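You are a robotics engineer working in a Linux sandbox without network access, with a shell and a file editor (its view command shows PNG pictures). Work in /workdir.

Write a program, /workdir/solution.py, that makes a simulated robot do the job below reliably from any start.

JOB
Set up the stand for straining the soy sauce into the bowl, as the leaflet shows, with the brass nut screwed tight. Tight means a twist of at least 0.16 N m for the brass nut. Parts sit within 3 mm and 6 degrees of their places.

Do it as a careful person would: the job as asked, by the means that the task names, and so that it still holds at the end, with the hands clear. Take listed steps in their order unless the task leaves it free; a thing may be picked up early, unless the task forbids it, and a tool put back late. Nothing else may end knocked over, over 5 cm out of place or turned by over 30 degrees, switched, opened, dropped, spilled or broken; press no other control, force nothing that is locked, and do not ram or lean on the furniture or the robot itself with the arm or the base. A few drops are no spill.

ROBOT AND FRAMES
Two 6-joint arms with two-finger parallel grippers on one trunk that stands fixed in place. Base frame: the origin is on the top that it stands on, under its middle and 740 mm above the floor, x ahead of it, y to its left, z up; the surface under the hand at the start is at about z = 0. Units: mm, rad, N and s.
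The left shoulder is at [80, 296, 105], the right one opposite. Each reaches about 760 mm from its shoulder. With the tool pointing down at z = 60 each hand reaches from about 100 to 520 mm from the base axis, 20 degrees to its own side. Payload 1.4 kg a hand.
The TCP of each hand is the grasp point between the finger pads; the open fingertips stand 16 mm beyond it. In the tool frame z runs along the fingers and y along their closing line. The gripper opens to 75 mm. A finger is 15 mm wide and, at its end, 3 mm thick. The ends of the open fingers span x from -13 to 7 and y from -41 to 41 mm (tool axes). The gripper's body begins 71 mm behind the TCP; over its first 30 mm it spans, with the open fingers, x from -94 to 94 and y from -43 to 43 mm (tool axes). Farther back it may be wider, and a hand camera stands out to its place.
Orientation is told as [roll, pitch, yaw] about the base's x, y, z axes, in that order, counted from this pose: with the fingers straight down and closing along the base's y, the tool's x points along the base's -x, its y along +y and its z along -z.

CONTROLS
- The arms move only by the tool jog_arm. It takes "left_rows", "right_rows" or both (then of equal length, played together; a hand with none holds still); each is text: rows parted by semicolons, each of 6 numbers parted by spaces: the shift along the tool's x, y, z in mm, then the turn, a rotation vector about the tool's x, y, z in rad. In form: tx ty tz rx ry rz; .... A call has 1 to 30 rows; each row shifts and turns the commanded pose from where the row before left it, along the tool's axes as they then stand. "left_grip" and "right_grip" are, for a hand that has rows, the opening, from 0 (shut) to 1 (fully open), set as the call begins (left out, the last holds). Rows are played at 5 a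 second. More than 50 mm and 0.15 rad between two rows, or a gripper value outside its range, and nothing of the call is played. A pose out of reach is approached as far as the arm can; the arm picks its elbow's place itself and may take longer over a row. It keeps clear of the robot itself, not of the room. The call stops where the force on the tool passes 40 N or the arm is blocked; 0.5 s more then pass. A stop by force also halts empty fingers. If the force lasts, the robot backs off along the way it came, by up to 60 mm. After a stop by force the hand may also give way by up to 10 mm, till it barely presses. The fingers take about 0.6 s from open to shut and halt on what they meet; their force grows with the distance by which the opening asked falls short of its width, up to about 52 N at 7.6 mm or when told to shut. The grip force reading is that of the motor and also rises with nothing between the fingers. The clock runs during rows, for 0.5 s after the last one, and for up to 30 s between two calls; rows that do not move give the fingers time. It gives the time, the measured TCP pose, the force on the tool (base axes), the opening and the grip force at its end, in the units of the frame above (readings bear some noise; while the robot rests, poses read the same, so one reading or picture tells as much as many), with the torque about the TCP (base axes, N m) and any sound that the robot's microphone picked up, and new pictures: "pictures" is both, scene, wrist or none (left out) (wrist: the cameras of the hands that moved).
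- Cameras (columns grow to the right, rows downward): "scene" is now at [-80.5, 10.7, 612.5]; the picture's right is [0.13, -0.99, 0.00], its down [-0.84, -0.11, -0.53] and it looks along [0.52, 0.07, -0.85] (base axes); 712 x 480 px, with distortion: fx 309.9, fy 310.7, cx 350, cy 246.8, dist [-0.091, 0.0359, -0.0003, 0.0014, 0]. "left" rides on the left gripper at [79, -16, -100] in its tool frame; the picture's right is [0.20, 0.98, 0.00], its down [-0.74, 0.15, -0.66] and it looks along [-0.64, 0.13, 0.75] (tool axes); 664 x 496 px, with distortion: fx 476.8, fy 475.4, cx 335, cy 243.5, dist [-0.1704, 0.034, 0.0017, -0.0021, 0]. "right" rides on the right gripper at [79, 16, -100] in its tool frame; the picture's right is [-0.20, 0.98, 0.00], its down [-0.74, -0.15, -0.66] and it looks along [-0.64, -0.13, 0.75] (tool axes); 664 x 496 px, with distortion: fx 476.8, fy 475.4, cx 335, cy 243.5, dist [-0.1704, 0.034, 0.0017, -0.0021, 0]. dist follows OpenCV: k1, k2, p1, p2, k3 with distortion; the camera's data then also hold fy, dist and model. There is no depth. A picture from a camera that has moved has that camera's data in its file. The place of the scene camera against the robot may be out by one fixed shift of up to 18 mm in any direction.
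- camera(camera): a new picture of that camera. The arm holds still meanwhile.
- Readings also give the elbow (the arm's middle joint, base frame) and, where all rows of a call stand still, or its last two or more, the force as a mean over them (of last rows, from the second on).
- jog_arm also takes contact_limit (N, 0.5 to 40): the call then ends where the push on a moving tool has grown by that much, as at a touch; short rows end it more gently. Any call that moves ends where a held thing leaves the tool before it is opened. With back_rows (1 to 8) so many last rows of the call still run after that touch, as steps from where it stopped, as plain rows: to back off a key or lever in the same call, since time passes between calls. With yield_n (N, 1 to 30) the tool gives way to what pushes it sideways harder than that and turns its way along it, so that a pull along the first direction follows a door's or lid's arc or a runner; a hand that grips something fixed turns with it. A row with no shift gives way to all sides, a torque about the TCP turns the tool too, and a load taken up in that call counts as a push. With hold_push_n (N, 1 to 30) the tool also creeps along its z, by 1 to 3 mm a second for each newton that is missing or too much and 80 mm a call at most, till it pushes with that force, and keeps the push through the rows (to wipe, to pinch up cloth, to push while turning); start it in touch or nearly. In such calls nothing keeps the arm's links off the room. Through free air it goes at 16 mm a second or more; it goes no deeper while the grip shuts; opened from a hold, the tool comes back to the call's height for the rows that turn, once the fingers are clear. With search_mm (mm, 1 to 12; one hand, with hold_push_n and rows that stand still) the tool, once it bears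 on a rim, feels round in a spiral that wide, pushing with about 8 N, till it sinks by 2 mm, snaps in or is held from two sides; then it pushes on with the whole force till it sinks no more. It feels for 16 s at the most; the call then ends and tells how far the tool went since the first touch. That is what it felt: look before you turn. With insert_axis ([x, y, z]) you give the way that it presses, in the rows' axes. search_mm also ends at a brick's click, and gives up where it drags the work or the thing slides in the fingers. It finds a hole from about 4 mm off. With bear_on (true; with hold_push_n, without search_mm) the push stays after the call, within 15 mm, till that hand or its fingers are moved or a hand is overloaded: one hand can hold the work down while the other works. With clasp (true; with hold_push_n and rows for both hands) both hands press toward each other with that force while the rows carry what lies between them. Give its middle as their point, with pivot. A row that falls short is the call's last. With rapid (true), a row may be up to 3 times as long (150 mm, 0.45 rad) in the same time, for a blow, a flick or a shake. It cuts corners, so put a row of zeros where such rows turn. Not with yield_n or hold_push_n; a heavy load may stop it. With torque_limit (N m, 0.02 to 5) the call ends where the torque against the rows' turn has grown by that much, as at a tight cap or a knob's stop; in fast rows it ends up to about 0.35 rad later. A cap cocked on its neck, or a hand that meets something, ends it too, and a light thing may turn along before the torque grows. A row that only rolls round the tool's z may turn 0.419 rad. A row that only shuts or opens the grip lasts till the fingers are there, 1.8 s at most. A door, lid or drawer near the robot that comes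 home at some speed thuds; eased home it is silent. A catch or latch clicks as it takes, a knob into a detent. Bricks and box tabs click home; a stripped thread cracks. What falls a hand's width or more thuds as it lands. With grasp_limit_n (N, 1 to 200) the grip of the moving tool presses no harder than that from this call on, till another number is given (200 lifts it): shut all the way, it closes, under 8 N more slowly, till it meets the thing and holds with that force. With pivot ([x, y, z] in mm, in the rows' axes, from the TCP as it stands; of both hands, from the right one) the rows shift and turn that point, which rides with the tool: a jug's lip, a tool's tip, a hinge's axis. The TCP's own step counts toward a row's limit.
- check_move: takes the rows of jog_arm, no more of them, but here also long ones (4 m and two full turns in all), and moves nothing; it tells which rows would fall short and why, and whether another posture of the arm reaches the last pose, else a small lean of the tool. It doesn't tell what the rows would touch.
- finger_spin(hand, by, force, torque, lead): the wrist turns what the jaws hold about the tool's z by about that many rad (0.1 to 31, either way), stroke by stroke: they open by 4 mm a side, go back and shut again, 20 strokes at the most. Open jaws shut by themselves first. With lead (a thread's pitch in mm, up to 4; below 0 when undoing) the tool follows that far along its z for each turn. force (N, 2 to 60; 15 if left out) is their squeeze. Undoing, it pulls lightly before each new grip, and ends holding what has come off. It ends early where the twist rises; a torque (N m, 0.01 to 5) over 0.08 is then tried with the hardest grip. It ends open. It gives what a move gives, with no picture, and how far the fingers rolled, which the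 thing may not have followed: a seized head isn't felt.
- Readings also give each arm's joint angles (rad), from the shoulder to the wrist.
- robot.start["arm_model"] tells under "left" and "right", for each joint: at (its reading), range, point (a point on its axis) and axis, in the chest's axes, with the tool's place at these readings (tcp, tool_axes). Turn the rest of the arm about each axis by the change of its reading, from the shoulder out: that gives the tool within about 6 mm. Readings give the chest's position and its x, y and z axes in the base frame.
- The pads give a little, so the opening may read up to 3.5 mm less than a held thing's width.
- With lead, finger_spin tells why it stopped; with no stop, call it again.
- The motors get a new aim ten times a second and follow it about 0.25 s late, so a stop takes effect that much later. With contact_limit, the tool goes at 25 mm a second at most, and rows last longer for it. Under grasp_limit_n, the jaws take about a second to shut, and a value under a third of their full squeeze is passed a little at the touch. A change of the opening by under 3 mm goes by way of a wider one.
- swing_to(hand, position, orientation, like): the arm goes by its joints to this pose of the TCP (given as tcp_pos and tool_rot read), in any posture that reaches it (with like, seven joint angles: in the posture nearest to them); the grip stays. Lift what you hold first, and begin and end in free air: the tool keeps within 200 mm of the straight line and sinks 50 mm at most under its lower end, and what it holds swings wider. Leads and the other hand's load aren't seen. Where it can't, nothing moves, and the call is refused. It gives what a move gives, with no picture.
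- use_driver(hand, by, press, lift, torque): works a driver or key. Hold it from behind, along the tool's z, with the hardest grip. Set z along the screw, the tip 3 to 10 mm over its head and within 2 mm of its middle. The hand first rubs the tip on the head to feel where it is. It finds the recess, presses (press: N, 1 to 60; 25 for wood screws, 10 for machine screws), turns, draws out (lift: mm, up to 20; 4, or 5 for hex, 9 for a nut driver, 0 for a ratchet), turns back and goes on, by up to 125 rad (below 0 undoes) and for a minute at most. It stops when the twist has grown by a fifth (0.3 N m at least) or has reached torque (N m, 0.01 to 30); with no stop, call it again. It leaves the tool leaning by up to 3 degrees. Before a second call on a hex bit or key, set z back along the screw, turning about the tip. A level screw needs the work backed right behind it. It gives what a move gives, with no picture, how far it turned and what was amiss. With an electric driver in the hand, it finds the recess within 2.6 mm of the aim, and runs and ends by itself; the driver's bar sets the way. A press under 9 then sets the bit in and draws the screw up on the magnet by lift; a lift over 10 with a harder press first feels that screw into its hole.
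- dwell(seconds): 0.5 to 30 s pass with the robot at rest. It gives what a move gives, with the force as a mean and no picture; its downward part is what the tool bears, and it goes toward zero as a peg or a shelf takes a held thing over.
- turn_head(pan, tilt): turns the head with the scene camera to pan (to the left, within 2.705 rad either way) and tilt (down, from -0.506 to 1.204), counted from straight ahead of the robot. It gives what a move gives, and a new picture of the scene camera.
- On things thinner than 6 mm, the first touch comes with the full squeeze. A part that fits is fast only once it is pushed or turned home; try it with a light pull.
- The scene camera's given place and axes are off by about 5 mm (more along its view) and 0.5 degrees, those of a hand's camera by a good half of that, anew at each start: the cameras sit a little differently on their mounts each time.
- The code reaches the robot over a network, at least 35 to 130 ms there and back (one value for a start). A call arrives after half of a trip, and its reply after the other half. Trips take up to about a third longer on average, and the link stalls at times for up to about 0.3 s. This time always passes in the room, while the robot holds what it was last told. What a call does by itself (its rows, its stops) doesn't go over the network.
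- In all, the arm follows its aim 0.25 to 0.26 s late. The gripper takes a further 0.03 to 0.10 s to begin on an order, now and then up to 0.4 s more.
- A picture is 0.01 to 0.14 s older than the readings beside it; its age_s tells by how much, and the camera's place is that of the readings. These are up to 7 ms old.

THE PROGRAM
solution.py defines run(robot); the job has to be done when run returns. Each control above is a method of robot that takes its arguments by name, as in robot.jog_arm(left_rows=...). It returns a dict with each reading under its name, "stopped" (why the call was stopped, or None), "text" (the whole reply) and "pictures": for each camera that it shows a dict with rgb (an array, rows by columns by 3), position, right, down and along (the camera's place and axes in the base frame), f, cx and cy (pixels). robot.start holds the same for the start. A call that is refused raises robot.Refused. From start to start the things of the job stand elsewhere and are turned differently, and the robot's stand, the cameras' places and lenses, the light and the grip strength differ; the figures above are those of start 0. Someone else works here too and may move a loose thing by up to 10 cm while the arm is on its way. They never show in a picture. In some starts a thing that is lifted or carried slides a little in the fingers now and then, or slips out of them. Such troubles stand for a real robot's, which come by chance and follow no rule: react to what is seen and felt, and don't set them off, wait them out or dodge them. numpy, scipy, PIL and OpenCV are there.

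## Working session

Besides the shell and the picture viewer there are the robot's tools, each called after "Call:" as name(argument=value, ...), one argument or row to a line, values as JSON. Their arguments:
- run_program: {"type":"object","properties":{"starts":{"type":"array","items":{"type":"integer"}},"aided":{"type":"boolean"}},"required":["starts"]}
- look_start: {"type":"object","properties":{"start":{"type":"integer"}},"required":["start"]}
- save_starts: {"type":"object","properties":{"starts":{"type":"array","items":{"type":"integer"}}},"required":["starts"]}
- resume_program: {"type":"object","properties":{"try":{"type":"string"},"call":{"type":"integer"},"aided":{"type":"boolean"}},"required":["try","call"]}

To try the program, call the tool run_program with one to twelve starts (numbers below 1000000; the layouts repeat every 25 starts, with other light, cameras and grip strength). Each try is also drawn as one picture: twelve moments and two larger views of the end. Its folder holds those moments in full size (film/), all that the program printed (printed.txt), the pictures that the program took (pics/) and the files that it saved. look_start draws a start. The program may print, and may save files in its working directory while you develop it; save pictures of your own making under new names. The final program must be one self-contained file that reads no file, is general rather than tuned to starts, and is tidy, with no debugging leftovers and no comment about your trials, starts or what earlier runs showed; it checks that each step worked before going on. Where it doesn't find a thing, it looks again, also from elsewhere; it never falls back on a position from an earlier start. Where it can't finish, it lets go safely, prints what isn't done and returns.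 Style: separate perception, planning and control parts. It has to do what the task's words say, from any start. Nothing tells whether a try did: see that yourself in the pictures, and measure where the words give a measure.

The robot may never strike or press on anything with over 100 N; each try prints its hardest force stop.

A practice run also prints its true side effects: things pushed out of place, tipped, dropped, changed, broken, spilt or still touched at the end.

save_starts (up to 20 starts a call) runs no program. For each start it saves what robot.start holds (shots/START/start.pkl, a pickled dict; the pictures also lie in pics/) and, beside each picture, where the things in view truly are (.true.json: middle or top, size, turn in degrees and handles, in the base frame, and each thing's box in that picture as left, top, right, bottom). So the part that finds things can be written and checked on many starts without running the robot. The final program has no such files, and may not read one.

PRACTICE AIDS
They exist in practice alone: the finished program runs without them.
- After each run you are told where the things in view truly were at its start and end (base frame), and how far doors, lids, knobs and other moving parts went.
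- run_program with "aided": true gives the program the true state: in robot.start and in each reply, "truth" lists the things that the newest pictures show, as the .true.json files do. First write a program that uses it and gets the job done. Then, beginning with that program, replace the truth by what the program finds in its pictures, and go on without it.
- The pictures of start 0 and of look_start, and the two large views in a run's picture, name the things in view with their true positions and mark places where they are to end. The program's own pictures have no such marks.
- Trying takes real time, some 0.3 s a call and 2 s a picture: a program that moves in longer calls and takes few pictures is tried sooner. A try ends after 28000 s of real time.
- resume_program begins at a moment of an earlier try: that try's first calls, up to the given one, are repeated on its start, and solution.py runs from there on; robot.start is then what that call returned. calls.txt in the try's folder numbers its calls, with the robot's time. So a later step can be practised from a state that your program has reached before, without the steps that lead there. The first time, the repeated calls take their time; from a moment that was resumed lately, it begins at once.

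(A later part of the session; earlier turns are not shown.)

```bash
cd /workdir; cat src/36_world.py src/38_find.py src/40_room.py
```

```text
SEEN = 0.45   # the share of a thing's outline that must lie on edges for a picture to bear it out


class World:
    """All that is believed, and the ways in which pictures change it."""

    def __init__(self):
        self.belief = Filter()
        self.arms = {side: Arm(self.belief, side) for side in SIDES}
        self.head = Head(self.belief)
        self.bodies = []
        self.white = {}           # each camera's colour cast
        self.table_depth = None   # how far inside the table's edge each spot of the grid lies

    def add(self, kind):
        self.bodies.append(Body(self.belief, kind))
        return self.bodies[-1]

    def view(self, name, picture):
        """A picture with the robot's own parts masked out."""
        view = View(picture)
        view.source = self.arms.get(name, self.head)
        self.recall(view)
        seen = inverse(view.source.camera())
        mask = np.zeros(view.covered.shape, np.uint8)
        for arm in self.arms.values():
            centres, radii = arm.spheres(arm.pose())
            own = arm is view.source
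            fingers = inverse(arm.lens()) if own else seen @ arm.pose()
            mask[view.silhouette(finger_solid(arm.opening), fingers, 3)] = 1
            if own:
                mask[rack_row(view, arm):] = 1
                continue
            for centre, radius in zip(apply(seen, centres[radii > 5]), radii[radii > 5]):
                if centre[2] > radius and norm(centre[:2]) < 1.6 * centre[2]:
                    pixel = view.project(centre).astype(int).tolist()
                    cv2.circle(mask, pixel, int(radius / centre[2] * view.focal[0]) + 2, 1, -1)
        view.covered = mask > 0
        view.white = self.white.setdefault(name, view.daylight())
        return view

    def align_fingers(self, arm, picture):
        """Learn how a hand's camera sits from a picture of its empty fingers against a plain background."""
        def poses_of(state):
            return inverse(arm.lens(state))[..., None, :, :]

        view, solid = View(picture), finger_solid(arm.opening)
        view.covered[rack_row(view, arm):] = True
        poses, slopes = self.belief.linearise(poses_of)
        noise = spread(0.15, 0.002)
        fit = Fit(view, [solid], poses, slopes @ self.belief.covariance @ slopes.T + noise).solve()
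        if fit.support[0] > 0.4:
            self.belief.absorb(poses_of, noise, fit)
        return fit.support[0]

    def top_at(self, spots):
        """The height of the table, board or base at each spot."""
        heights = np.zeros(len(spots))
        for body in self.bodies:
            if body.solid in FLAT_SOLIDS:
                slab = body.solid.pieces[0]
                inside = slab.distance(apply(inverse(body.pose()), np.c_[spots, np.full(len(spots), 4.0)])) < 0
                heights[inside] = slab.vertices[:, 2].max()
        return heights

    def is_open(self, spots, skip=()):
        """Which spots are in front of the leaflet and not taken by the robot or by a known thing."""
        free = norm(spots) > 65
        for foot in ARM_FEET.values():
            free &= (abs(spots - foot[:2, 3]) > FOOT.pieces[0].vertices.max(0)[:2]).any(1)
        for body in self.bodies:
            if body in skip or body.solid in FLAT_SOLIDS or body.carrier is not None:
                continue
            if body.kind is LEAFLET:
                x, y, _ = apply(inverse(body.pose()), np.c_[spots, np.zeros(len(spots))]).T
                free &= (x < body.solid.low[0]) | ((abs(y) > body.solid.high[1]) & (x < 0))
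            else:
                hull = ConvexHull(apply(body.pose(), body.solid.vertices)[:, :2]).equations
                free &= (spots @ hull[:, :2].T + hull[:, 2]).max(1) > (-12 if body.kind in (RING_ARM, POST) else 5)
        return free

    def recall(self, view):
        """Turn the believed scene camera to where it was for a picture."""
        if view.source is self.head:
            self.head.note(view.told_pose)

    def placed(self, view, skip=()):
        """Solids and their poses in a camera's axes, for all things but some."""
        seen = inverse(view.source.camera())
        return [(body.solid, seen @ body.pose()) for body in self.bodies if body not in skip]

    def in_view(self, view, body):
        points = apply(inverse(view.source.camera()) @ body.pose(), body.solid.cloud)
        return view.shows(points).sum() >= 5

    def register(self, view, bodies):
        """Fit things to a picture and learn from those that it bears out.  Returns each one's support."""
        self.recall(view)
        bodies = [body for body in bodies if self.in_view(view, body)]
        verdict = {}
        while bodies:
            def poses_of(state):
                return inverse(view.source.camera(state))[..., None, :, :] @ np.stack([b.pose(state) for b in bodies], -3)

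            poses, slopes = self.belief.linearise(poses_of)
            noise = block_diag(*[fit_noise(view, body.solid, pose) for body, pose in zip(bodies, poses)])
            steady = slopes @ self.belief.covariance @ slopes.T + noise
            slips = {body: slopes[:, body.block] @ body.slip @ slopes[:, body.block].T
                     for body in self.bodies if body.slip is not None}
            fit = Fit(view, [body.solid for body in bodies], poses, steady + sum(slips.values()),
                      self.placed(view, bodies)).solve()
            verdict.update({body: support for body, support, count in zip(bodies, fit.support, fit.counts) if count >= 25})
            good = (fit.support >= SEEN) & (fit.counts >= 10)
            if good.all():
                for body in slipped(fit, steady, slips):
                    body.loosen()
                self.belief.absorb(poses_of, noise, fit)
                view.source.looks += 1
                break
            bodies = list(itertools.compress(bodies, good))
        return verdict

    def relocate(self, view, body, candidates, covariance, least=0.6):
        """Seek a carried thing near some poses in its carrier's axes.  Returns whether it was found."""
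        carrier = inverse(view.source.camera()) @ body.carrier.pose()
        fits = [Fit(view, [body.solid], pose[None], covariance, self.placed(view, [body])).solve(tries=1)
                for pose in carrier @ candidates]
        best = max(fits, key=lambda fit: fit.support[0] * fit.counts[0] / (fit.counts[0] + 20))
        if best.support[0] < least or best.counts[0] < 25:
            return False
        body.put(body.carrier, inverse(carrier) @ best.poses[0], covariance, body.slip)
        return self.register(view, [body]).get(body, 0.0) >= SEEN


def slipped(fit, prior, slips):
    """The things that have slipped: those whose slips, added to a prior, explain a fit better."""
    slips = dict(slips)
    while slips:
        body = max(slips, key=lambda each: fit.evidence(prior + slips[each]))
        if fit.evidence(prior + slips[body]) < fit.evidence(prior) + 1:
            return
        prior = prior + slips.pop(body)
        yield body


def rack_row(view, arm):
    """The row of a hand's picture below which its own gripper's body may show."""
    return int(view.project(apply(inverse(arm.lens()), np.array([(7.0, 0, -62)])))[0, 1]) - 25


def fit_noise(view, solid, pose):
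    """What a fitted pose is off by however many edges bear it out: blur and the model's own errors."""
    middle = apply(pose, solid.middle[None])[0]
    across = 0.08 + 0.12 * norm(middle) / view.focal[0]
    ray = pose[:3, :3].T @ unit(middle)
    noise = spread(across, across / solid.radius)
    noise[:3, :3] += np.outer(ray, ray) * (across * norm(middle) / solid.radius) ** 2
    return carried(shift(*solid.middle), noise)
# =============================================================================
# Perception: finding things
# =============================================================================

TABLE_SHAPE = (220, 90)
TABLE_GRID = np.stack(np.meshgrid(np.arange(TABLE_SHAPE[1]), np.arange(TABLE_SHAPE[0]) - 110), -1).reshape(-1, 2) * 8.0


@dataclass
class Sighting:
    score: float
    pose: np.ndarray


def resting_spread(kind, pose):
    """How far a sighted thing may be from its resting pose: loose parts can lie tilted on an edge."""
    upright = spread((4, 4, 3), (0.1, 0.1, 0.12)) if kind.width else spread((8, 8, 0.3), (0.002, 0.002, 0.04))
    middle = apply(pose, kind.solid.middle[None])[0]
    return carried(inverse(pose) @ shift(*middle), upright)


def facing_patches(view, solid, pose):
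    """Pixels of a solid's coloured patches that face the camera, by colour."""
    points, normals, colours, _ = solid.patches
    seen = apply(pose, points)
    keep = ((normals @ pose[:3, :3].T * unit(seen)).sum(1) < -0.25) & view.shows(seen)
    keep[keep] = ~solid.hides(pose, seen[keep])
    return {name: view.project(seen[keep & (colours == name)]) for name in np.unique(colours[keep])}


def colour_match(view, patches, moves=np.zeros((1, 2))):
    shares = [view.lookup(view.colour(name), pixels[:40] + moves[:, None] if len(pixels) < 40 else
                          pixels[::len(pixels) // 20] + moves[:, None]).mean(1) for name, pixels in patches.items()]
    return np.mean(shares, 0) if shares else np.zeros(len(moves))


def colour_marks(world, view, kind):
    """For each spot of the table, how much a picture shows a patch of a thing's colour and size there."""
    seen, solid = inverse(view.source.camera()), kind.solid
    colour = view.colour(kind.colour).copy()
    for body in world.bodies:
        if body.kind in (TUB, BASE) and kind.width:
            colour[view.silhouette(body.solid, seen @ body.pose(), 1)] *= 0.3
    points = apply(seen, np.c_[TABLE_GRID, np.full(len(TABLE_GRID), solid.middle[2] + 4)])
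    pixels, sums = view.project(points), cv2.integral(colour)
    half = np.sort(solid.high - solid.low)[1] / 2 * view.focal[0] / np.maximum(points[:, 2:], 20)

    def mean_within(reach):
        (left, top), (right, bottom) = (np.clip(pixels + way * reach + 1, 0, view.size).astype(int).T for way in (-1, 1))
        total = sums[bottom, right] - sums[top, right] - sums[bottom, left] + sums[top, left]
        return total / np.maximum((right - left) * (bottom - top), 1)

    return (mean_within(0.8 * half) - mean_within(1.8 * half)) * view.shows(points)


def table_spots(world, views):
    """Which spots of the grid lie on the table: those within the hull of all the wood and boards seen."""
    wood = np.zeros(len(TABLE_GRID), bool)
    for view in views:
        points = apply(inverse(view.told_pose), np.c_[TABLE_GRID, np.zeros(len(TABLE_GRID))])
        wood |= view.shows(points) & (view.lookup(cv2.blur(view.colour("wood"), (7, 7)), view.project(points)) > 0.7)
    wood |= world.top_at(TABLE_GRID) > 0
    count, labels = cv2.connectedComponents(wood.reshape(TABLE_SHAPE).astype(np.uint8))
    largest = np.bincount(labels.ravel(), minlength=2)[1:].argmax() + 1
    hull = ConvexHull(TABLE_GRID[labels.ravel() == largest]).equations
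    return -(TABLE_GRID @ hull[:, :2].T + hull[:, 2]).max(1)


def likely_spots(world, views, kind, skip, vain):
    """The free spots that best match a thing's colour, each with the view that shows it most fully."""
    marks = []
    for view in views:
        world.recall(view)
        marks.append(colour_marks(world, view, kind))
    marks = np.max(marks, 0) * (world.is_open(TABLE_GRID, skip) & (world.table_depth > 0) if kind.width else 1)
    for spot in vain:
        marks[norm(TABLE_GRID - spot) < 40] = 0
    for _ in range(8):
        if marks.max() < 0.02:
            return
        spot = TABLE_GRID[marks.argmax()]
        marks[norm(TABLE_GRID - spot) < max(kind.solid.radius, 30)] = 0
        yield spot, clearest_view(views, spot, kind.solid.radius)


def clearest_view(views, spot, radius):
    points = apply(shift(*spot, 15) @ circle(12), np.array([(radius, 0, 0), (radius / 2, 0, 0)])).reshape(-1, 3)
    seen = [apply(inverse(view.told_pose), points) for view in views]
    return views[np.argmax([view.shows(ring).mean() + 0.1 * unit(ring)[:, 2].mean() for view, ring in zip(views, seen)])]


def guesses_near(world, view, kind, spot, reach, groups):
    """Resting poses within reach of a spot, scored by how the picture's edges and colours suit them."""
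    camera, solid = view.source.camera(), kind.solid
    place = shift(*spot, world.top_at(spot[None])[0] if kind.width else 0.0)
    scale = view.focal[0] / norm(place[:3, 3] + solid.middle[2] * UP - camera[:3, 3])
    factor = min(1.0, 38 / (scale * solid.radius))
    small = view.shrunk(factor) if factor < 0.9 else view
    span = reach * scale * small.size[0] / view.size[0]
    moves = np.stack(np.meshgrid(*[np.arange(-span, span + 1, 1.5)] * 2), -1).reshape(-1, 2)
    width, height = small.size
    guesses = []
    for unusual, group in enumerate(kind.resting_poses[:groups]):
        for pose in place @ group:
            seen = inverse(camera) @ pose
            outline = visible_outline(small, solid, seen, (), 2.5)
            if len(outline[0]) < 12:
                continue
            pixels, normals, _ = small.contour(seen, *outline[:2])
            columns, rows = (np.clip(pixels[:, axis] + moves[:, axis, None] + 0.5, 0, last).astype(np.int32)
                             for axis, last in enumerate((width - 1, height - 1)))
            edges = small.edge_maps.ravel()[(rows * width + columns) * 8 + direction_bins(normals)]
            marks = 3 * edges.sum(1) / (len(pixels) + 10) + 0.5 * colour_match(small, facing_patches(small, solid, seen), moves)
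            middle = apply(pose, solid.middle[None])[0]
            pixel = small.project(apply(seen, solid.middle[None])[0]) + moves[marks.argmax()]
            ray = camera[:3, :3] @ small.rays(pixel)[0]
            moved = camera[:3, 3] + ray * (middle[2] - camera[2, 3]) / ray[2] - middle
            guesses.append(Sighting(marks.max() - 0.05 * bool(unusual), shift(*moved) @ pose))
    return guesses


def examine(world, view, kind, guess, skip):
    """Refine a guess at full resolution and score it anew."""
    camera, solid = view.source.camera(), kind.solid
    seen = inverse(camera) @ guess.pose
    prior = resting_spread(kind, guess.pose)
    blockers = [(other, pose) for other, pose in world.placed(view, skip) if other not in FLAT_SOLIDS]
    fit = Fit(view, [solid], seen[None], prior, blockers).solve(tries=1)
    if fit.counts[0] < 12:
        return Sighting(0.0, guess.pose)
    pixels, normals, _ = fit.contours()
    standout = view.lookup(view.edge_maps, pixels)[np.arange(len(pixels)), direction_bins(normals)].mean()
    edges = (0.6 * fit.support[0] + 1.4 * standout) * fit.counts[0] / (fit.counts[0] + 10)
    unlikely = 0.003 * fit.step @ np.linalg.solve(prior, fit.step) + 0.04 * (tilt_of(guess.pose) > 0.1)
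    colours = colour_match(view, facing_patches(view, solid, fit.poses[0]))[0]
    cloud = apply(fit.poses[0], solid.cloud)
    taken = max([(other.distance(apply(inverse(pose), cloud)) < 3).mean() for other, pose in blockers], default=0)
    beyond = 10 * apply(fit.poses[0], solid.patches[0][solid.patches[2] == kind.colour])
    borrowed = max([other.hides(pose, beyond).mean() for other, pose in blockers if kind.colour in other.colours], default=0)
    return Sighting(edges + 0.4 * colours - 0.3 * borrowed - unlikely - 2 * max(taken - 0.1, 0), camera @ fit.poses[0])


def sight(world, view, kind, spot, reach, skip=(), groups=None, tries=3):
    """The best-fitting pose of a thing near a spot; groups limits how many ways of lying are tried."""
    world.recall(view)
    guesses = sorted(guesses_near(world, view, kind, spot, reach, groups), key=lambda guess: -guess.score)
    guesses = [guess for guess in guesses[:tries] if guess.score > max(0.3, guesses[0].score - 0.3)]
    sightings = [examine(world, view, kind, guess, skip) for guess in guesses]
    return max(sightings, key=lambda sighting: sighting.score, default=Sighting(0.0, shift(*spot, 0)))


def find(world, views, kind, skip=(), vain=()):
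    """The best sighting of a thing anywhere in some views: first as it usually stands, then in any way.

    Spots where it has been sought in vain are left out.
    """
    best = Sighting(0.0, np.eye(4))
    for groups in (1, None):
        for spot, view in likely_spots(world, views, kind, skip, vain):
            sighting = sight(world, view, kind, spot, 20 if kind.width else 80, skip, groups)
            best = max(best, sighting, key=lambda each: each.score)
            if best.score > 1.0:
                break
        if best.score > 0.85:
            break
    return best
# =============================================================================
# Planning: free space and routes
# =============================================================================

JOINT_REACH_LOW = np.array([-2.0, -1.2, 0.45, -1.465, -1.35, -1.87])
JOINT_REACH_HIGH = np.array([2.0, 1.95, 2.9, 1.465, 1.35, 1.87])
ROUTE_GAP, ARM_MARGIN = 18.0, 8.0


@dataclass
class Obstacle:
    low: np.ndarray
    high: np.ndarray
    distance: object

    @classmethod
    def of_solid(cls, solid, pose, margin=0.0):
        corners, back = apply(pose, solid.corners), inverse(pose)
        return cls(corners.min(0) - margin, corners.max(0) + margin,
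                   lambda points: solid.distance(apply(back, points)) - margin)

    @classmethod
    def of_capsule(cls, start, end, radius):
        start, end = np.array(start, float), np.array(end, float)
        return cls(np.minimum(start, end) - radius, np.maximum(start, end) + radius,
                   lambda points: segment_distance(points, start, end) - radius)

    @classmethod
    def of_spheres(cls, centres, radii):
        def distance(points):
            return np.min([norm(points - centre) - radius for centre, radius in zip(centres, radii)], 0)

        return cls((centres - radii[:, None]).min(0), (centres + radii[:, None]).max(0), distance)


def gaps_to(obstacles, points, radii, enough):
    """For each set of spheres, the gap to the nearest obstacle; gaps beyond enough are not told apart."""
    gaps = np.full(len(points), float(enough))
    points, reach = np.ascontiguousarray(np.moveaxis(points, 2, 0), np.float32), np.float32(radii + enough)
    low, high = points - reach, points + reach
    lowest, highest = low.min(2).T, high.max(2).T
    for obstacle in obstacles:
        near = np.nonzero((lowest < obstacle.high).all(1) & (highest > obstacle.low).all(1) & (gaps > -15))[0]
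        within = (low[:, near] < obstacle.high[:, None, None]) & (high[:, near] > obstacle.low[:, None, None])
        rows, columns = np.nonzero(within.all(0))
        if len(rows):
            np.minimum.at(gaps, near[rows], obstacle.distance(points[:, near[rows], columns].T) - radii[columns])
    return gaps


def arm_obstacles(arm, tool):
    """An arm with its tool at a pose, with what it holds, and with the margin that the robot keeps from itself."""
    centres, radii = arm.spheres(tool)
    groups = [slice(0, 7), slice(7, len(LINK_RADII)), np.nonzero(radii[len(LINK_RADII):] > 5)[0] + len(LINK_RADII)]
    fingers = apply(tool, np.array([(x, y * (arm.opening / 2 + 5), z) for y in (-1, 1)
                                    for x, z in [(-3, 4), (-14, -22), (-15, -48), (-50, -48)]]))
    return ([Obstacle.of_spheres(centres[group], radii[group] + ARM_MARGIN) for group in groups]
            + [Obstacle.of_spheres(fingers, np.tile([13.0, 23.0, 26.0, 26.0], 2) + ARM_MARGIN)]
            + [Obstacle.of_solid(body.solid, tool @ body.relative()) for body in [arm.load] if body])


def strain(postures):
    """How awkward postures are: near the ends of the joints, or far out.  Infinite where out of reach."""
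    margins = np.minimum(postures - JOINT_REACH_LOW, JOINT_REACH_HIGH - postures)
    wrist = (UPPER_ARM * np.sin(postures[..., 1]) - FOREARM_RISE * np.cos(postures[..., 1] + postures[..., 2])
             + FOREARM * np.sin(postures[..., 1] + postures[..., 2]))
    costs = (np.exp(-np.maximum(margins, 0) / 0.12).sum(-1) + 0.3 * postures[..., 4] ** 2 + 0.08 * postures[..., 5] ** 2
             + (wrist / 450) ** 2 + np.exp(-wrist / 40))
    return np.where((margins > 0).all(-1) & (wrist > -10), costs, np.inf)


class Room:
    """What one arm has to keep clear of."""

    def __init__(self, world, arm, skip=(), alone=False, ahead=()):
        """Some things may be skipped, or the other arm; or more poses of that arm's tool be kept free for it."""
        self.arm, self.base, self.bends = arm, arm.base(), arm.bends(arm.posture)
        self.doubt = 24.0 * 0.3 ** arm.looks
        self.obstacles = [Obstacle.of_solid(body.solid, body.pose(), 0 if body.trusted else 8) for body in world.bodies
                          if body not in skip and body.carrier not in world.arms.values()]
        self.obstacles += [Obstacle.of_capsule(*capsule) for capsule in MAST]
        for other in world.arms.values():
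            x, y, z = ARM_FEET[other.side][:3, 3]
            self.obstacles.append(Obstacle.of_solid(FOOT, shift(x, y, 0)))
            if other is not arm and not alone:
                self.obstacles += [each for tool in [other.pose(), *ahead] for each in arm_obstacles(other, tool)]

    def postures(self, tools):
        return solve_joints(inverse(self.base) @ tools) - self.bends

    def tools(self, postures):
        return self.base @ tool_pose(postures + self.bends)

    def gaps_of(self, points, radii, enough):
        """For each set of spheres, the gap to the table or the nearest obstacle."""
        gaps = gaps_to(self.obstacles, points, radii, enough + self.doubt)
        return np.minimum(gaps, (points[..., 2] - radii).min(1)) - self.doubt

    def gaps(self, postures, opening, cargo=np.zeros((0, 3)), enough=12.0):
        """The gap that the arm, its hand and some carried points (tool axes) leave in each posture."""
        if len(postures) > 600:
            return np.concatenate([self.gaps(chunk, opening, cargo, enough) for chunk in np.array_split(postures, 2)])
        links = self.base @ link_poses(postures + self.bends)
        centres, radii = hand_spheres(self.arm.side, round(opening))
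        centres, radii = np.vstack([centres, cargo]), np.r_[radii, np.zeros(len(cargo))]
        hand, moving = apply(links[:, 5] @ WRIST_TO_TOOL, centres), LINK_INDEX > 1
        gaps = self.gaps_of(np.concatenate([link_centres(links)[:, moving], hand], 1),
                            np.r_[LINK_RADII[moving], radii], enough)
        outer = (radii > 5) | (np.arange(len(radii)) % 4 == 0)
        own = segment_distance(hand[:, outer], links[:, 1, None, :3, 3], links[:, 2, None, :3, 3]) - radii[outer]
        return np.minimum(gaps, own.min(1) - 45)

    def route(self, goal):
        """Corners of a short joint path to a posture, found in a road map whose edges are checked on demand."""
        arm, start = self.arm, self.arm.posture
        cargo = apply(arm.load.relative(), arm.load.solid.cloud) if arm.load else np.zeros((0, 3))

        def gaps(postures):
            return self.gaps(postures, arm.opening, cargo, ROUTE_GAP)

        ends = np.array([start, goal])
        end_gaps, end_marks = gaps(ends) - 2.5, self.marks(ends)

        def is_free(postures):
            away = norm(self.marks(postures)[:, None] - end_marks).max(2)
            return gaps(postures) >= np.minimum((end_gaps + 0.12 * np.maximum(away - 15, 0)).min(1), ROUTE_GAP - 0.1)

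        def edge_is_free(a, b):
            length = norm(np.diff(self.marks(np.linspace(a, b, 6)), axis=0)).max(1).sum()
            return is_free(np.linspace(a, b, 2 + int(length / 7))).all()

        if edge_is_free(start, goal):
            return ends
        for count in (60, 200):
            nodes = self.waypoints(ends, count)
            nodes = np.vstack([ends, nodes[is_free(nodes)]])
            marks = self.marks(nodes)
            lengths = norm(marks[:, None] - marks).mean(2) + 40 * norm(nodes[:, None] - nodes) + 30
            lengths[0, 1] = lengths[1, 0] = np.inf
            checked = np.zeros(lengths.shape, bool)
            for _ in range(3 * count):
                total, previous = dijkstra(lengths, indices=1, return_predecessors=True)
                if not np.isfinite(total[0]):
                    break
                path = [0]
                while path[-1] != 1:
                    path.append(previous[path[-1]])
                for a, b in zip(path, path[1:]):
                    if not (checked[a, b] or edge_is_free(nodes[a], nodes[b])):
                        lengths[a, b] = lengths[b, a] = np.inf
                        break
                    checked[a, b] = checked[b, a] = True
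                else:
                    return nodes[path]
        raise Setback(f"no free route for the {arm.side} arm")

    def marks(self, postures):
        """Three points of the hand, by which its travel is measured."""
        return apply(self.tools(postures), np.array([(0.0, 0, 10), (80, 0, -100), (-44, 0, -166)]))

    def waypoints(self, ends, count):
        """Postures that may lead round obstacles: the ends backed off or raised, and others between them."""
        tools = self.tools(ends)
        eased = [shift(0, 0, rise) @ tools @ shift(0, 0, -back) for rise in (0, 40, 90, 160) for back in (0, 50, 110)]
        eased = self.postures(np.concatenate(eased[1:]))
        eased = np.vstack([eased[np.isfinite(strain(eased))], PARKED, [(end[0], *PARKED[1:]) for end in ends]])
        pairs = np.vstack([ends, eased])[RANDOM.integers(len(eased) + 2, size=(2, count))]
        mixed = pairs[0] + (pairs[1] - pairs[0]) * RANDOM.random((count, 1)) + RANDOM.normal(size=(count, 6)) * 0.18
        return np.vstack([eased, np.clip(mixed, JOINT_REACH_LOW, JOINT_REACH_HIGH)])
```

```bash
cd /workdir; cat src/42_plans.py src/50_control.py
```

```text
# =============================================================================
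# Planning: grips, regrasps and viewpoints
# =============================================================================

STAND_OFF = 50.0                                                # the straight way in and out along the fingers
JAW_ROOM = 18.0                                                 # opening beyond a part's width
LIFT = 30.0                                                     # the straight way up from the table
PAD_POINTS = [(-4.0, 0.0, 0.0), (-1.0, 5.0, 0.2), (1.5, 10.0, 0.8)]   # x and z on the pad, and their cost
REGRASP_COST = 20.0


def opening_for(kind):
    return min(kind.width + JAW_ROOM, FULL_OPENING)


@lru_cache(maxsize=None)
def grips_for(kind):
    """Tool poses in a part's axes at which only the pads touch it, and the cost of each."""
    leans = np.radians([*range(-165, -24, 15), *range(-24, 90, 6), *range(90, 181, 15)])
    leans = leans[abs(leans) <= kind.lean]
    pad_x, pad_z, pad_costs = np.array(PAD_POINTS).T
    grips = products(kind.pinches, turn(Y, -leans), DOWN, shift(-pad_x, 0, -pad_z))
    costs = np.tile(pad_costs * (0.5 + (kind.width / 28) ** 2), len(grips) // len(pad_costs))
    part = [Obstacle.of_solid(kind.solid, np.eye(4))]
    for opening, back, needed in [(kind.width + 6, 0, 1.0)] + [(opening_for(kind), back, 4.0) for back in (0, 20)]:
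        centres, radii = hand_spheres(None, round(opening))
        gaps = np.concatenate([gaps_to(part, apply(some, centres - back * UP), radii, 5.0)
                               for some in np.array_split(grips, 1 + len(grips) // 500)])
        grips, costs = grips[gaps > needed], costs[gaps > needed]
    return grips, costs


def hold_costs(room, kind, tools, rise, least_gap=2.0):
    """The cost of holding a part at each tool pose, with the way in, the way out and a straight rise."""
    shape, tools = tools.shape[:-2], tools.reshape(-1, 4, 4)
    wide, shut = opening_for(kind), kind.width
    ways = [(0, 0, wide), (0, STAND_OFF, wide), (rise, 0, shut), (0, 0, shut), (0, STAND_OFF / 2, wide)]
    ways += [(height, 0, shut) for height in np.linspace(0, rise, int(rise / 35) + 2)[1:-1]]
    alive, costs, gaps = np.nonzero(tools[:, 2, 2] < 0.2)[0], np.zeros(len(tools)), np.full(len(tools), np.inf)
    for up, back, _ in ways[:3]:
        costs[alive] += strain(room.postures(shift(0, 0, up) @ tools[alive] @ shift(0, 0, -back))) / 3
        alive = alive[np.isfinite(costs[alive])]
    for up, back, opening in ways:
        if not len(alive):
            break
        postures = room.postures(shift(0, 0, up) @ tools[alive] @ shift(0, 0, -back))
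        gaps[alive] = np.minimum(gaps[alive], room.gaps(postures, opening))
        alive = alive[gaps[alive] > least_gap]
    result = np.full(len(tools), np.inf)
    result[alive] = costs[alive] + 4 * np.exp(-gaps[alive] / 3.5)
    return result.reshape(shape)


@dataclass
class Stop:
    """A pose to which a part may be taken, and what it still costs to get it from there to its seat."""
    pose: np.ndarray
    rise: float
    value: float = 0.0


class Transfer:
    """The cheapest way to bring a part to its seat: straight, or by setting it down and taking it anew."""

    def __init__(self, world, part, seat, rise):
        self.world, self.part, self.kind = world, part, part.kind
        self.rooms = {side: Room(world, arm, [part], alone=True) for side, arm in world.arms.items()}
        self.grips, self.grip_costs = grips_for(self.kind)
        self.seat = Stop(seat, rise)
        self.stops, self.spare = [self.seat], spare_poses(world, part)
        self.onward = {side: self.costs_at(side, self.seat, self.grips).min(1) for side in SIDES}

    def costs_at(self, side, stop, grips, least_gap=2.0):
        """Costs by grip and by symmetry of the part."""
        tools = stop.pose @ self.kind.symmetry @ grips[:, None]
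        return hold_costs(self.rooms[side], self.kind, tools, stop.rise, least_gap)

    def best_pick(self, stop):
        """The cost, the side and the tool pose of the best way to take the part on from a stop."""
        choices = [(np.inf, "", None)]
        for side, onward in self.onward.items():
            useful = np.isfinite(onward)
            if useful.any():
                costs = self.costs_at(side, stop, self.grips[useful]) + (onward + self.grip_costs)[useful, None]
                grip, turned = np.unravel_index(costs.argmin(), costs.shape)
                choices.append((costs.min(), side, stop.pose @ self.kind.symmetry[turned] @ self.grips[useful][grip]))
        return min(choices, key=lambda choice: choice[0])

    def widen(self):
        """Allow the part to be set down in some more places."""
        poses = next(self.spare, None)
        if poses is None:
            raise Setback("no way was found to hold it")
        stops = [Stop(pose, LIFT) for pose in poses]
        for stop in stops:
            stop.value = REGRASP_COST + self.best_pick(stop)[0]
        stops = [stop for stop in stops if np.isfinite(stop.value)]
        some = RANDOM.permutation(len(self.grips))[:400]
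        for stop, (side, onward) in itertools.product(stops, self.onward.items()):
            onward[some] = np.minimum(onward[some], self.costs_at(side, stop, self.grips[some]).min(1) + stop.value)
        self.stops += stops

    def pick(self, rise):
        """The side and the tool pose with which to take the part where it lies."""
        while True:
            cost, side, tool = self.best_pick(Stop(self.part.pose(), rise))
            if np.isfinite(cost):
                return side, tool
            self.widen()

    def destination(self, side):
        """The stop to go to with the part as it is held, and the part's pose there."""
        grip = inverse(self.part.relative())[None]
        while True:
            for stop in sorted(self.stops, key=lambda stop: stop.value):
                costs = self.costs_at(side, stop, grip, least_gap=-1.0)[0]
                if np.isfinite(costs.min()):
                    return stop, stop.pose @ self.kind.symmetry[costs.argmin()]
            self.widen()


def clearing_height(world, part):
    """How far a part must rise straight up to be free of the table and of what is round it."""
    heights = np.arange(0.0, 140.0, 4.0)
    room = Room(world, world.arms["left"], [part], alone=True)
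    clouds = apply(shift(0, 0, heights) @ part.pose(), part.solid.cloud)
    return heights[room.gaps_of(clouds, np.zeros(clouds.shape[1]), 8.0) < 6].max(initial=-12) + 12


def clear_places(world, part):
    """Level places with room round them, best first, spread over the part of the table that the arms reach."""
    heights = world.top_at(TABLE_GRID).reshape(TABLE_SHAPE).astype(np.float32)
    free = (world.is_open(TABLE_GRID, [part]) & (world.table_depth > 20)).reshape(TABLE_SHAPE) & (heights < BASE_HEIGHT)
    level = cv2.morphologyEx(heights, cv2.MORPH_GRADIENT, np.ones((3, 3))) == 0
    space, flat = (8 * cv2.distanceTransform(mask.astype(np.uint8), cv2.DIST_L2, 3).ravel() for mask in (free, level))
    radius = min(part.solid.radius, 45)
    marks = np.minimum(space - radius, 50) + 0.3 * np.minimum(flat, 90) - 0.15 * norm((TABLE_GRID - (330, 0)) * (1.5, 0.6))
    marks[(flat < radius + 4) | (space < radius + 15) | (TABLE_GRID[:, 0] > 470)] = -np.inf
    places = []
    while len(places) < 16 and np.isfinite(marks.max()):
        places.append(shift(*TABLE_GRID[marks.argmax()], heights.ravel()[marks.argmax()]))
        marks[norm(TABLE_GRID - places[-1][:2, 3]) < 80] = -np.inf
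    return places


def spare_poses(world, part):
    """Batches of poses in which a part could be set down safely: first the usual way, then in other ways."""
    places, room = clear_places(world, part), Room(world, world.arms["left"], [part], alone=True)
    for group, first in itertools.product(part.kind.resting_poses[not part.kind.stands:], range(0, len(places), 4)):
        poses = products(places[first:first + 4], group[RANDOM.integers(2) if len(group) > 1 else 0::2])
        clouds = apply(poses, part.solid.cloud)
        tops = world.top_at(clouds[..., :2].reshape(-1, 2)).reshape(len(poses), -1)
        gaps = gaps_to(room.obstacles, clouds + 16 * UP, np.zeros(clouds.shape[1]), 16.0)
        yield poses[(np.ptp(tops, axis=1) == 0) & (gaps > 14)]


def longest_stroke(room, kind, seat, grip):
    """The headings between which a held part can be turned clockwise about its upright axis."""
    headings = np.arange(72) * np.pi / 36
    free = np.isfinite(hold_costs(room, kind, seat @ turn(Z, headings) @ grip, 12.0, least_gap=0.0))
    runs = [next((length for length in range(72) if not free[first - length]), 72) for first in range(72)]
    first = int(np.argmax(runs))
    return headings[first], headings[first] - max(runs[first] - 1, 0) * np.pi / 36


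def viewpoints(room, target, distance, elevation, unlike=()):
    """Postures, best first, in which a hand's camera has a clear view of a point.

    The wished distance and elevation are met where the arm can; so is the wish to look
    across some directions.
    """
    azimuths, elevations, ranges, rolls = (axis.ravel() for axis in np.meshgrid(
        np.arange(24) * np.pi / 12, np.radians([6, 15, 25, 35, 45, 55, 68]),
        distance * np.array([0.85, 1, 1.25, 1.6]), np.radians([0, 30, -30, 60, -60, 90, -90])))
    sights = shift(*target) @ turn(Z, azimuths) @ turn(Y, elevations + np.pi / 2)
    cameras = sights @ shift(0, 0, -ranges) @ turn(Z, rolls - np.pi / 2) @ turn(X, -0.16)
    postures = room.postures(cameras @ inverse(room.arm.lens()))
    costs = (0.4 * strain(postures) + 4 * np.log(ranges / distance) ** 2 + 2.5 * (elevations - elevation) ** 2
             + 0.1 * norm(np.nan_to_num(postures) - room.arm.posture))
    for direction in unlike:
        costs += 3 * (sights[:, :3, 2] @ direction) ** 4
    order = np.argsort(costs)[:min(400, np.isfinite(costs).sum())]
    rays = apply(sights[order], np.linspace(-45, -0.75 * distance, 12)[:, None] * UP)
    costs[order] += 0.25 * (14 - room.gaps_of(rays, np.zeros(12), 14.0))
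    order = order[room.gaps(postures[order], FULL_OPENING, enough=31.0) > 30]
    return [(costs[index], postures[index]) for index in sorted(order, key=lambda index: costs[index])]


def sweep_spots(world, first):
    """Spots that between them cover the part of the table within reach, the nearest to a given one first."""
    spots = TABLE_GRID[(world.table_depth > 40) & (TABLE_GRID[:, 0] > 90) & (TABLE_GRID[:, 0] < 560)]
    spots = spots[np.argsort(norm(spots - first))]
    while len(spots):
        yield spots[0]
        spots = spots[norm(spots - spots[0]) > 200]
# =============================================================================
# Control: soft joints with friction
# =============================================================================

STIFFNESS = np.array([80.0, 80.0, 80.0, 10.0, 10.0, 10.0])                # N m / rad
DRY_FRICTION = np.array([0.0053, 0.007, 0.008, 0.009, 0.010, 0.012])      # rad of lag
LOAD_FRICTION = np.array([0.0, 0.0018, 0.0019, 0.010, 0.006, 0.0])        # rad of lag per N m carried
SAG = np.array([0.0, 0.00033, 0.00062, 0.0014, 0.010, 0.0])               # rad per N m of the arm's own weight
ROW_LIMIT = np.array([48.0, 0.145])                                       # mm and rad a row
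NO_FORCE = np.zeros(3)


def step_sizes(joints):
    """The shift and the turn of the tool between successive postures."""
    poses = tool_pose(joints)
    return norm(to_step(inverse(poses[:-1]) @ poses[1:]).reshape(-1, 2, 3))


def paced(corners, pace):
    """Postures along a path of straight joint moves, one for each row; pace is a share of the top speed."""
    share = np.linspace(0, 1, 12, endpoint=False)[:, None]
    dense = np.vstack([a + (b - a) * share for a, b in zip(corners, corners[1:])] + [corners[-1]])
    time = np.r_[0, np.cumsum((step_sizes(dense) / (pace * ROW_LIMIT)).max(1) + 1e-9)]
    rows = np.r_[0.5, np.ones(int(time[-1])), 0.6, 0.3, 0.1]
    marks = np.cumsum(rows) / rows.sum() * time[-1]
    return np.stack([np.interp(marks, time, column) for column in dense.T], 1)


def between(start, end, count):
    """Poses evenly along the straight way from one pose to another, without the first."""
    shares = np.arange(1, count + 1)[:, None] / count
    return start @ from_step(shares * to_step(inverse(start) @ end))


class Leads:
    """Learns for each joint by how much its command must lead: a steady bias, and a factor on its friction."""
    SCATTER = 0.0035

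    def __init__(self):
        self.mean = np.tile([0.0, 1.0], (6, 1))
        self.covariance = np.tile(np.diag([0.004, 0.2]) ** 2, (6, 1, 1))

    def loosen(self, bias, factor):
        self.covariance[:, 0, 0] += np.square(bias)
        self.covariance[:, 1, 1] += factor ** 2

    def learn(self, rubbing, short):
        """Take in how far each joint fell short after moving against a signed friction (0 if it stood)."""
        slopes = np.c_[rubbing != 0, rubbing]
        shared = np.einsum("jab,jb->ja", self.covariance, slopes)
        gains = shared / ((shared * slopes).sum(1) + self.SCATTER ** 2)[:, None]
        self.mean += gains * np.clip(short, -0.04, 0.04)[:, None]
        self.mean[:, 1] = np.clip(self.mean[:, 1], 0.4, 2.0)
        self.covariance -= gains[:, :, None] * shared[:, None]


class Hand:
    """Drives one arm: leads each joint by its friction and its load, so that it comes to rest where wanted."""

    def __init__(self, rig, arm):
        self.rig, self.arm, self.side = rig, arm, arm.side
        self.command = read_joints(rig.reply, self.side)
        self.way = np.zeros(6)   # the direction in which each joint last moved
        self.leads = Leads()

    def note(self, reply):
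        readings = read_joints(reply, self.side)
        lag = (self.neutral(readings) - self.command) / (self.friction(readings) * self.leads.mean[:, 1])
        self.arm.note(readings, np.clip(lag, -1, 1), reply[self.side + "_gripper_width"])

    def friction(self, joints):
        return DRY_FRICTION + LOAD_FRICTION * abs(weight_torques(joints) + self.arm.load_torques(joints))

    def neutral(self, joints):
        """The commands that just bear the weights in some postures."""
        return joints - SAG * weight_torques(joints) - self.arm.load_torques(joints) / STIFFNESS + self.leads.mean[:, 0]

    def led(self, path, ways):
        """The commands that bring the joints to some postures, moving in the given directions."""
        return self.neutral(path) + ways * (self.friction(path) * self.leads.mean[:, 1] + self.arm.play)

    def take_load(self, body):
        """Reckon with a held thing's weight from now on, or with none."""
        before = self.arm.load_torques(self.arm.posture)
        self.arm.load = body
        self.leads.mean[:, 0] *= body is not None
        self.leads.loosen(0.4 * abs(self.arm.load_torques(self.arm.posture) - before) / STIFFNESS, 0.0)

    def rows_for(self, commands):
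        """The rows of jog_arm for joint commands, split where they are too long, and the command after each."""
        corners = np.vstack([self.command, commands])
        splits = np.ceil((step_sizes(corners) / ROW_LIMIT).max(1) + 1e-6).astype(int)
        commands = np.vstack([np.linspace(a, b, n + 1)[1:] for a, b, n in zip(corners, corners[1:], splits)])
        poses = tool_pose(np.vstack([self.command, commands]))
        return [" ".join(f"{value:.5f}" for value in row) for row in to_step(inverse(poses[:-1]) @ poses[1:])], commands

    def send(self, commands, **options):
        rows, commands = self.rows_for(np.clip(commands, JOINT_LOW, JOINT_HIGH))
        for first in range(0, len(rows), 30):
            self.command = commands[first:first + 30][-1]
            reply = self.rig.call("jog_arm", **{self.side + "_rows": ";".join(rows[first:first + 30])}, **options)
            if reply["stopped"] or "out of reach" in reply["text"]:
                self.resync()
                raise Setback(f"the {self.side} arm was stopped: {reply['stopped'] or 'a row fell short'}")

    def resync(self):
        """Command the arm to where it stands, so that the command is known again."""
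        readings = self.arm.readings
        self.command, self.way = self.neutral(readings), np.zeros(6)
        pose = ARM_FEET[self.side] @ tool_pose(self.command) @ inverse(DOWN)
        self.rig.call("swing_to", hand=self.side, position=pose[:3, 3].tolist(),
                      orientation=Rotation.from_matrix(pose[:3, :3]).as_euler("xyz").tolist(),
                      like=self.rig.reply[self.side + "_joint angles"])

    def follow(self, path, force=NO_FORCE, twist=0.0, free=True):
        """Follow postures, one a row, pushing with a force and a twist about the vertical; free: touching nothing."""
        if not np.isfinite(path).all():
            raise Setback(f"the {self.side} arm cannot reach so far")
        marks, ways = self.arm.posture, []
        for posture in path:
            moving = abs(posture - marks) > 0.0012
            self.way, marks = np.where(moving, np.sign(posture - marks), self.way), np.where(moving, posture, marks)
            ways.append(self.way)
        moved = marks != self.arm.posture
        torques = tool_torques(path, np.zeros(3), force) + twist * joint_axes(link_poses(path))[..., 2]
        self.leads.loosen(0.001 + 0.003 * min(abs(path[-1] - self.arm.posture).max(), 1), 0.03)
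        self.send(self.led(path, np.array(ways)) + torques / STIFFNESS)
        if free:
            self.leads.learn(moved * self.way * self.friction(path[-1]), path[-1] - self.arm.posture)

    def travel(self, corners):
        """Go through free air by some postures."""
        self.follow(paced(corners, 0.5 if self.arm.load else 0.8))

    def glide(self, tool, speed=40.0, force=NO_FORCE, free=True):
        """Go straight to a pose of the tool, at so many mm a second."""
        start = self.arm.pose()
        size = norm(to_step(inverse(start) @ tool).reshape(2, 3)) @ (1, 120)
        path = self.arm.posture_for(between(start, tool, 1 + int(5 * size / speed)))
        self.follow(np.vstack([path, path[-1]]), force, free=free)

    def trim(self, tool, point, tolerance, tries=4):
        """Bring a point that rides with the tool to where it is at a pose, moving as few joints as will do it."""
        subsets = np.array(list(itertools.product((0, 1), repeat=6)))
        weights = np.diag([1, 1, 0.4, 50, 50, 50]) @ block_diag(tool[:3, :3], tool[:3, :3]) @ adjoint(shift(*-point))
        for _ in range(tries):
            posture = self.arm.posture
            error, slopes = weights @ to_step(inverse(self.arm.pose()) @ tool), weights @ tool_slopes(posture)
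            changes = np.linalg.pinv(slopes * subsets[:, None]) @ error
            risks = norm(changes @ slopes.T - error) ** 2 + subsets @ norm(0.002 * slopes.T) ** 2
            if norm(error) < tolerance or risks.argmin() == 0:
                return
            chosen, change = subsets[risks.argmin()] > 0, changes[risks.argmin()]
            self.way = np.where(chosen, np.sign(change), self.way)
            self.leads.loosen(0.002 * chosen, 0.02)
            self.send(np.tile(np.where(chosen, self.led(posture + change, self.way), self.command), (2, 1)))
            self.leads.learn(chosen * self.way * self.friction(posture), posture + change - self.arm.posture)

    def relax(self):
        """Take the strain out of the joints, leaving the tool where it is."""
        self.way = np.zeros(6)
        self.send(self.neutral(self.arm.posture)[None])

    def set_opening(self, opening, **options):
        grip = float(np.clip(opening / FULL_OPENING, 0, 1))
        self.send(self.command[None], **{self.side + "_grip": grip}, **options)

    def close(self, force):
        self.set_opening(0.0, grasp_limit_n=force)


class Rig:
    """The robot's controls; every reply is passed on to the world's beliefs."""

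    def __init__(self, robot, world):
        self.robot, self.world, self.reply = robot, world, robot.start
        self.hands = {side: Hand(self, arm) for side, arm in world.arms.items()}
        for hand in self.hands.values():
            hand.note(self.reply)

    def call(self, control, **arguments):
        try:
            reply = getattr(self.robot, control)(**arguments)
        except self.robot.Refused as refusal:
            raise Setback(f"{control} was refused: {refusal}") from refusal
        if "left_joint angles" in reply:
            self.reply = reply
            for hand in self.hands.values():
                hand.note(reply)
        return reply

    def picture(self, name):
        return self.call("camera", camera=name)["pictures"][name]

    def other(self, hand):
        return next(other for other in self.hands.values() if other is not hand)

    def go(self, hand, posture):
        """Take an arm round all obstacles to a posture."""
        if abs(hand.arm.posture - posture).max() > 0.03:
            hand.travel(Room(self.world, hand.arm).route(posture))

    def park(self, hand):
        self.go(hand, PARKED)

    def unfold(self):
        """Raise both arms from where they start, without knowing yet what stands near them."""
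        for hand in self.hands.values():
            hand.resync()
            start = hand.arm.posture
            hand.travel([start, start - (0, 0.6, 0, 0, 0, 0), PARKED])
```

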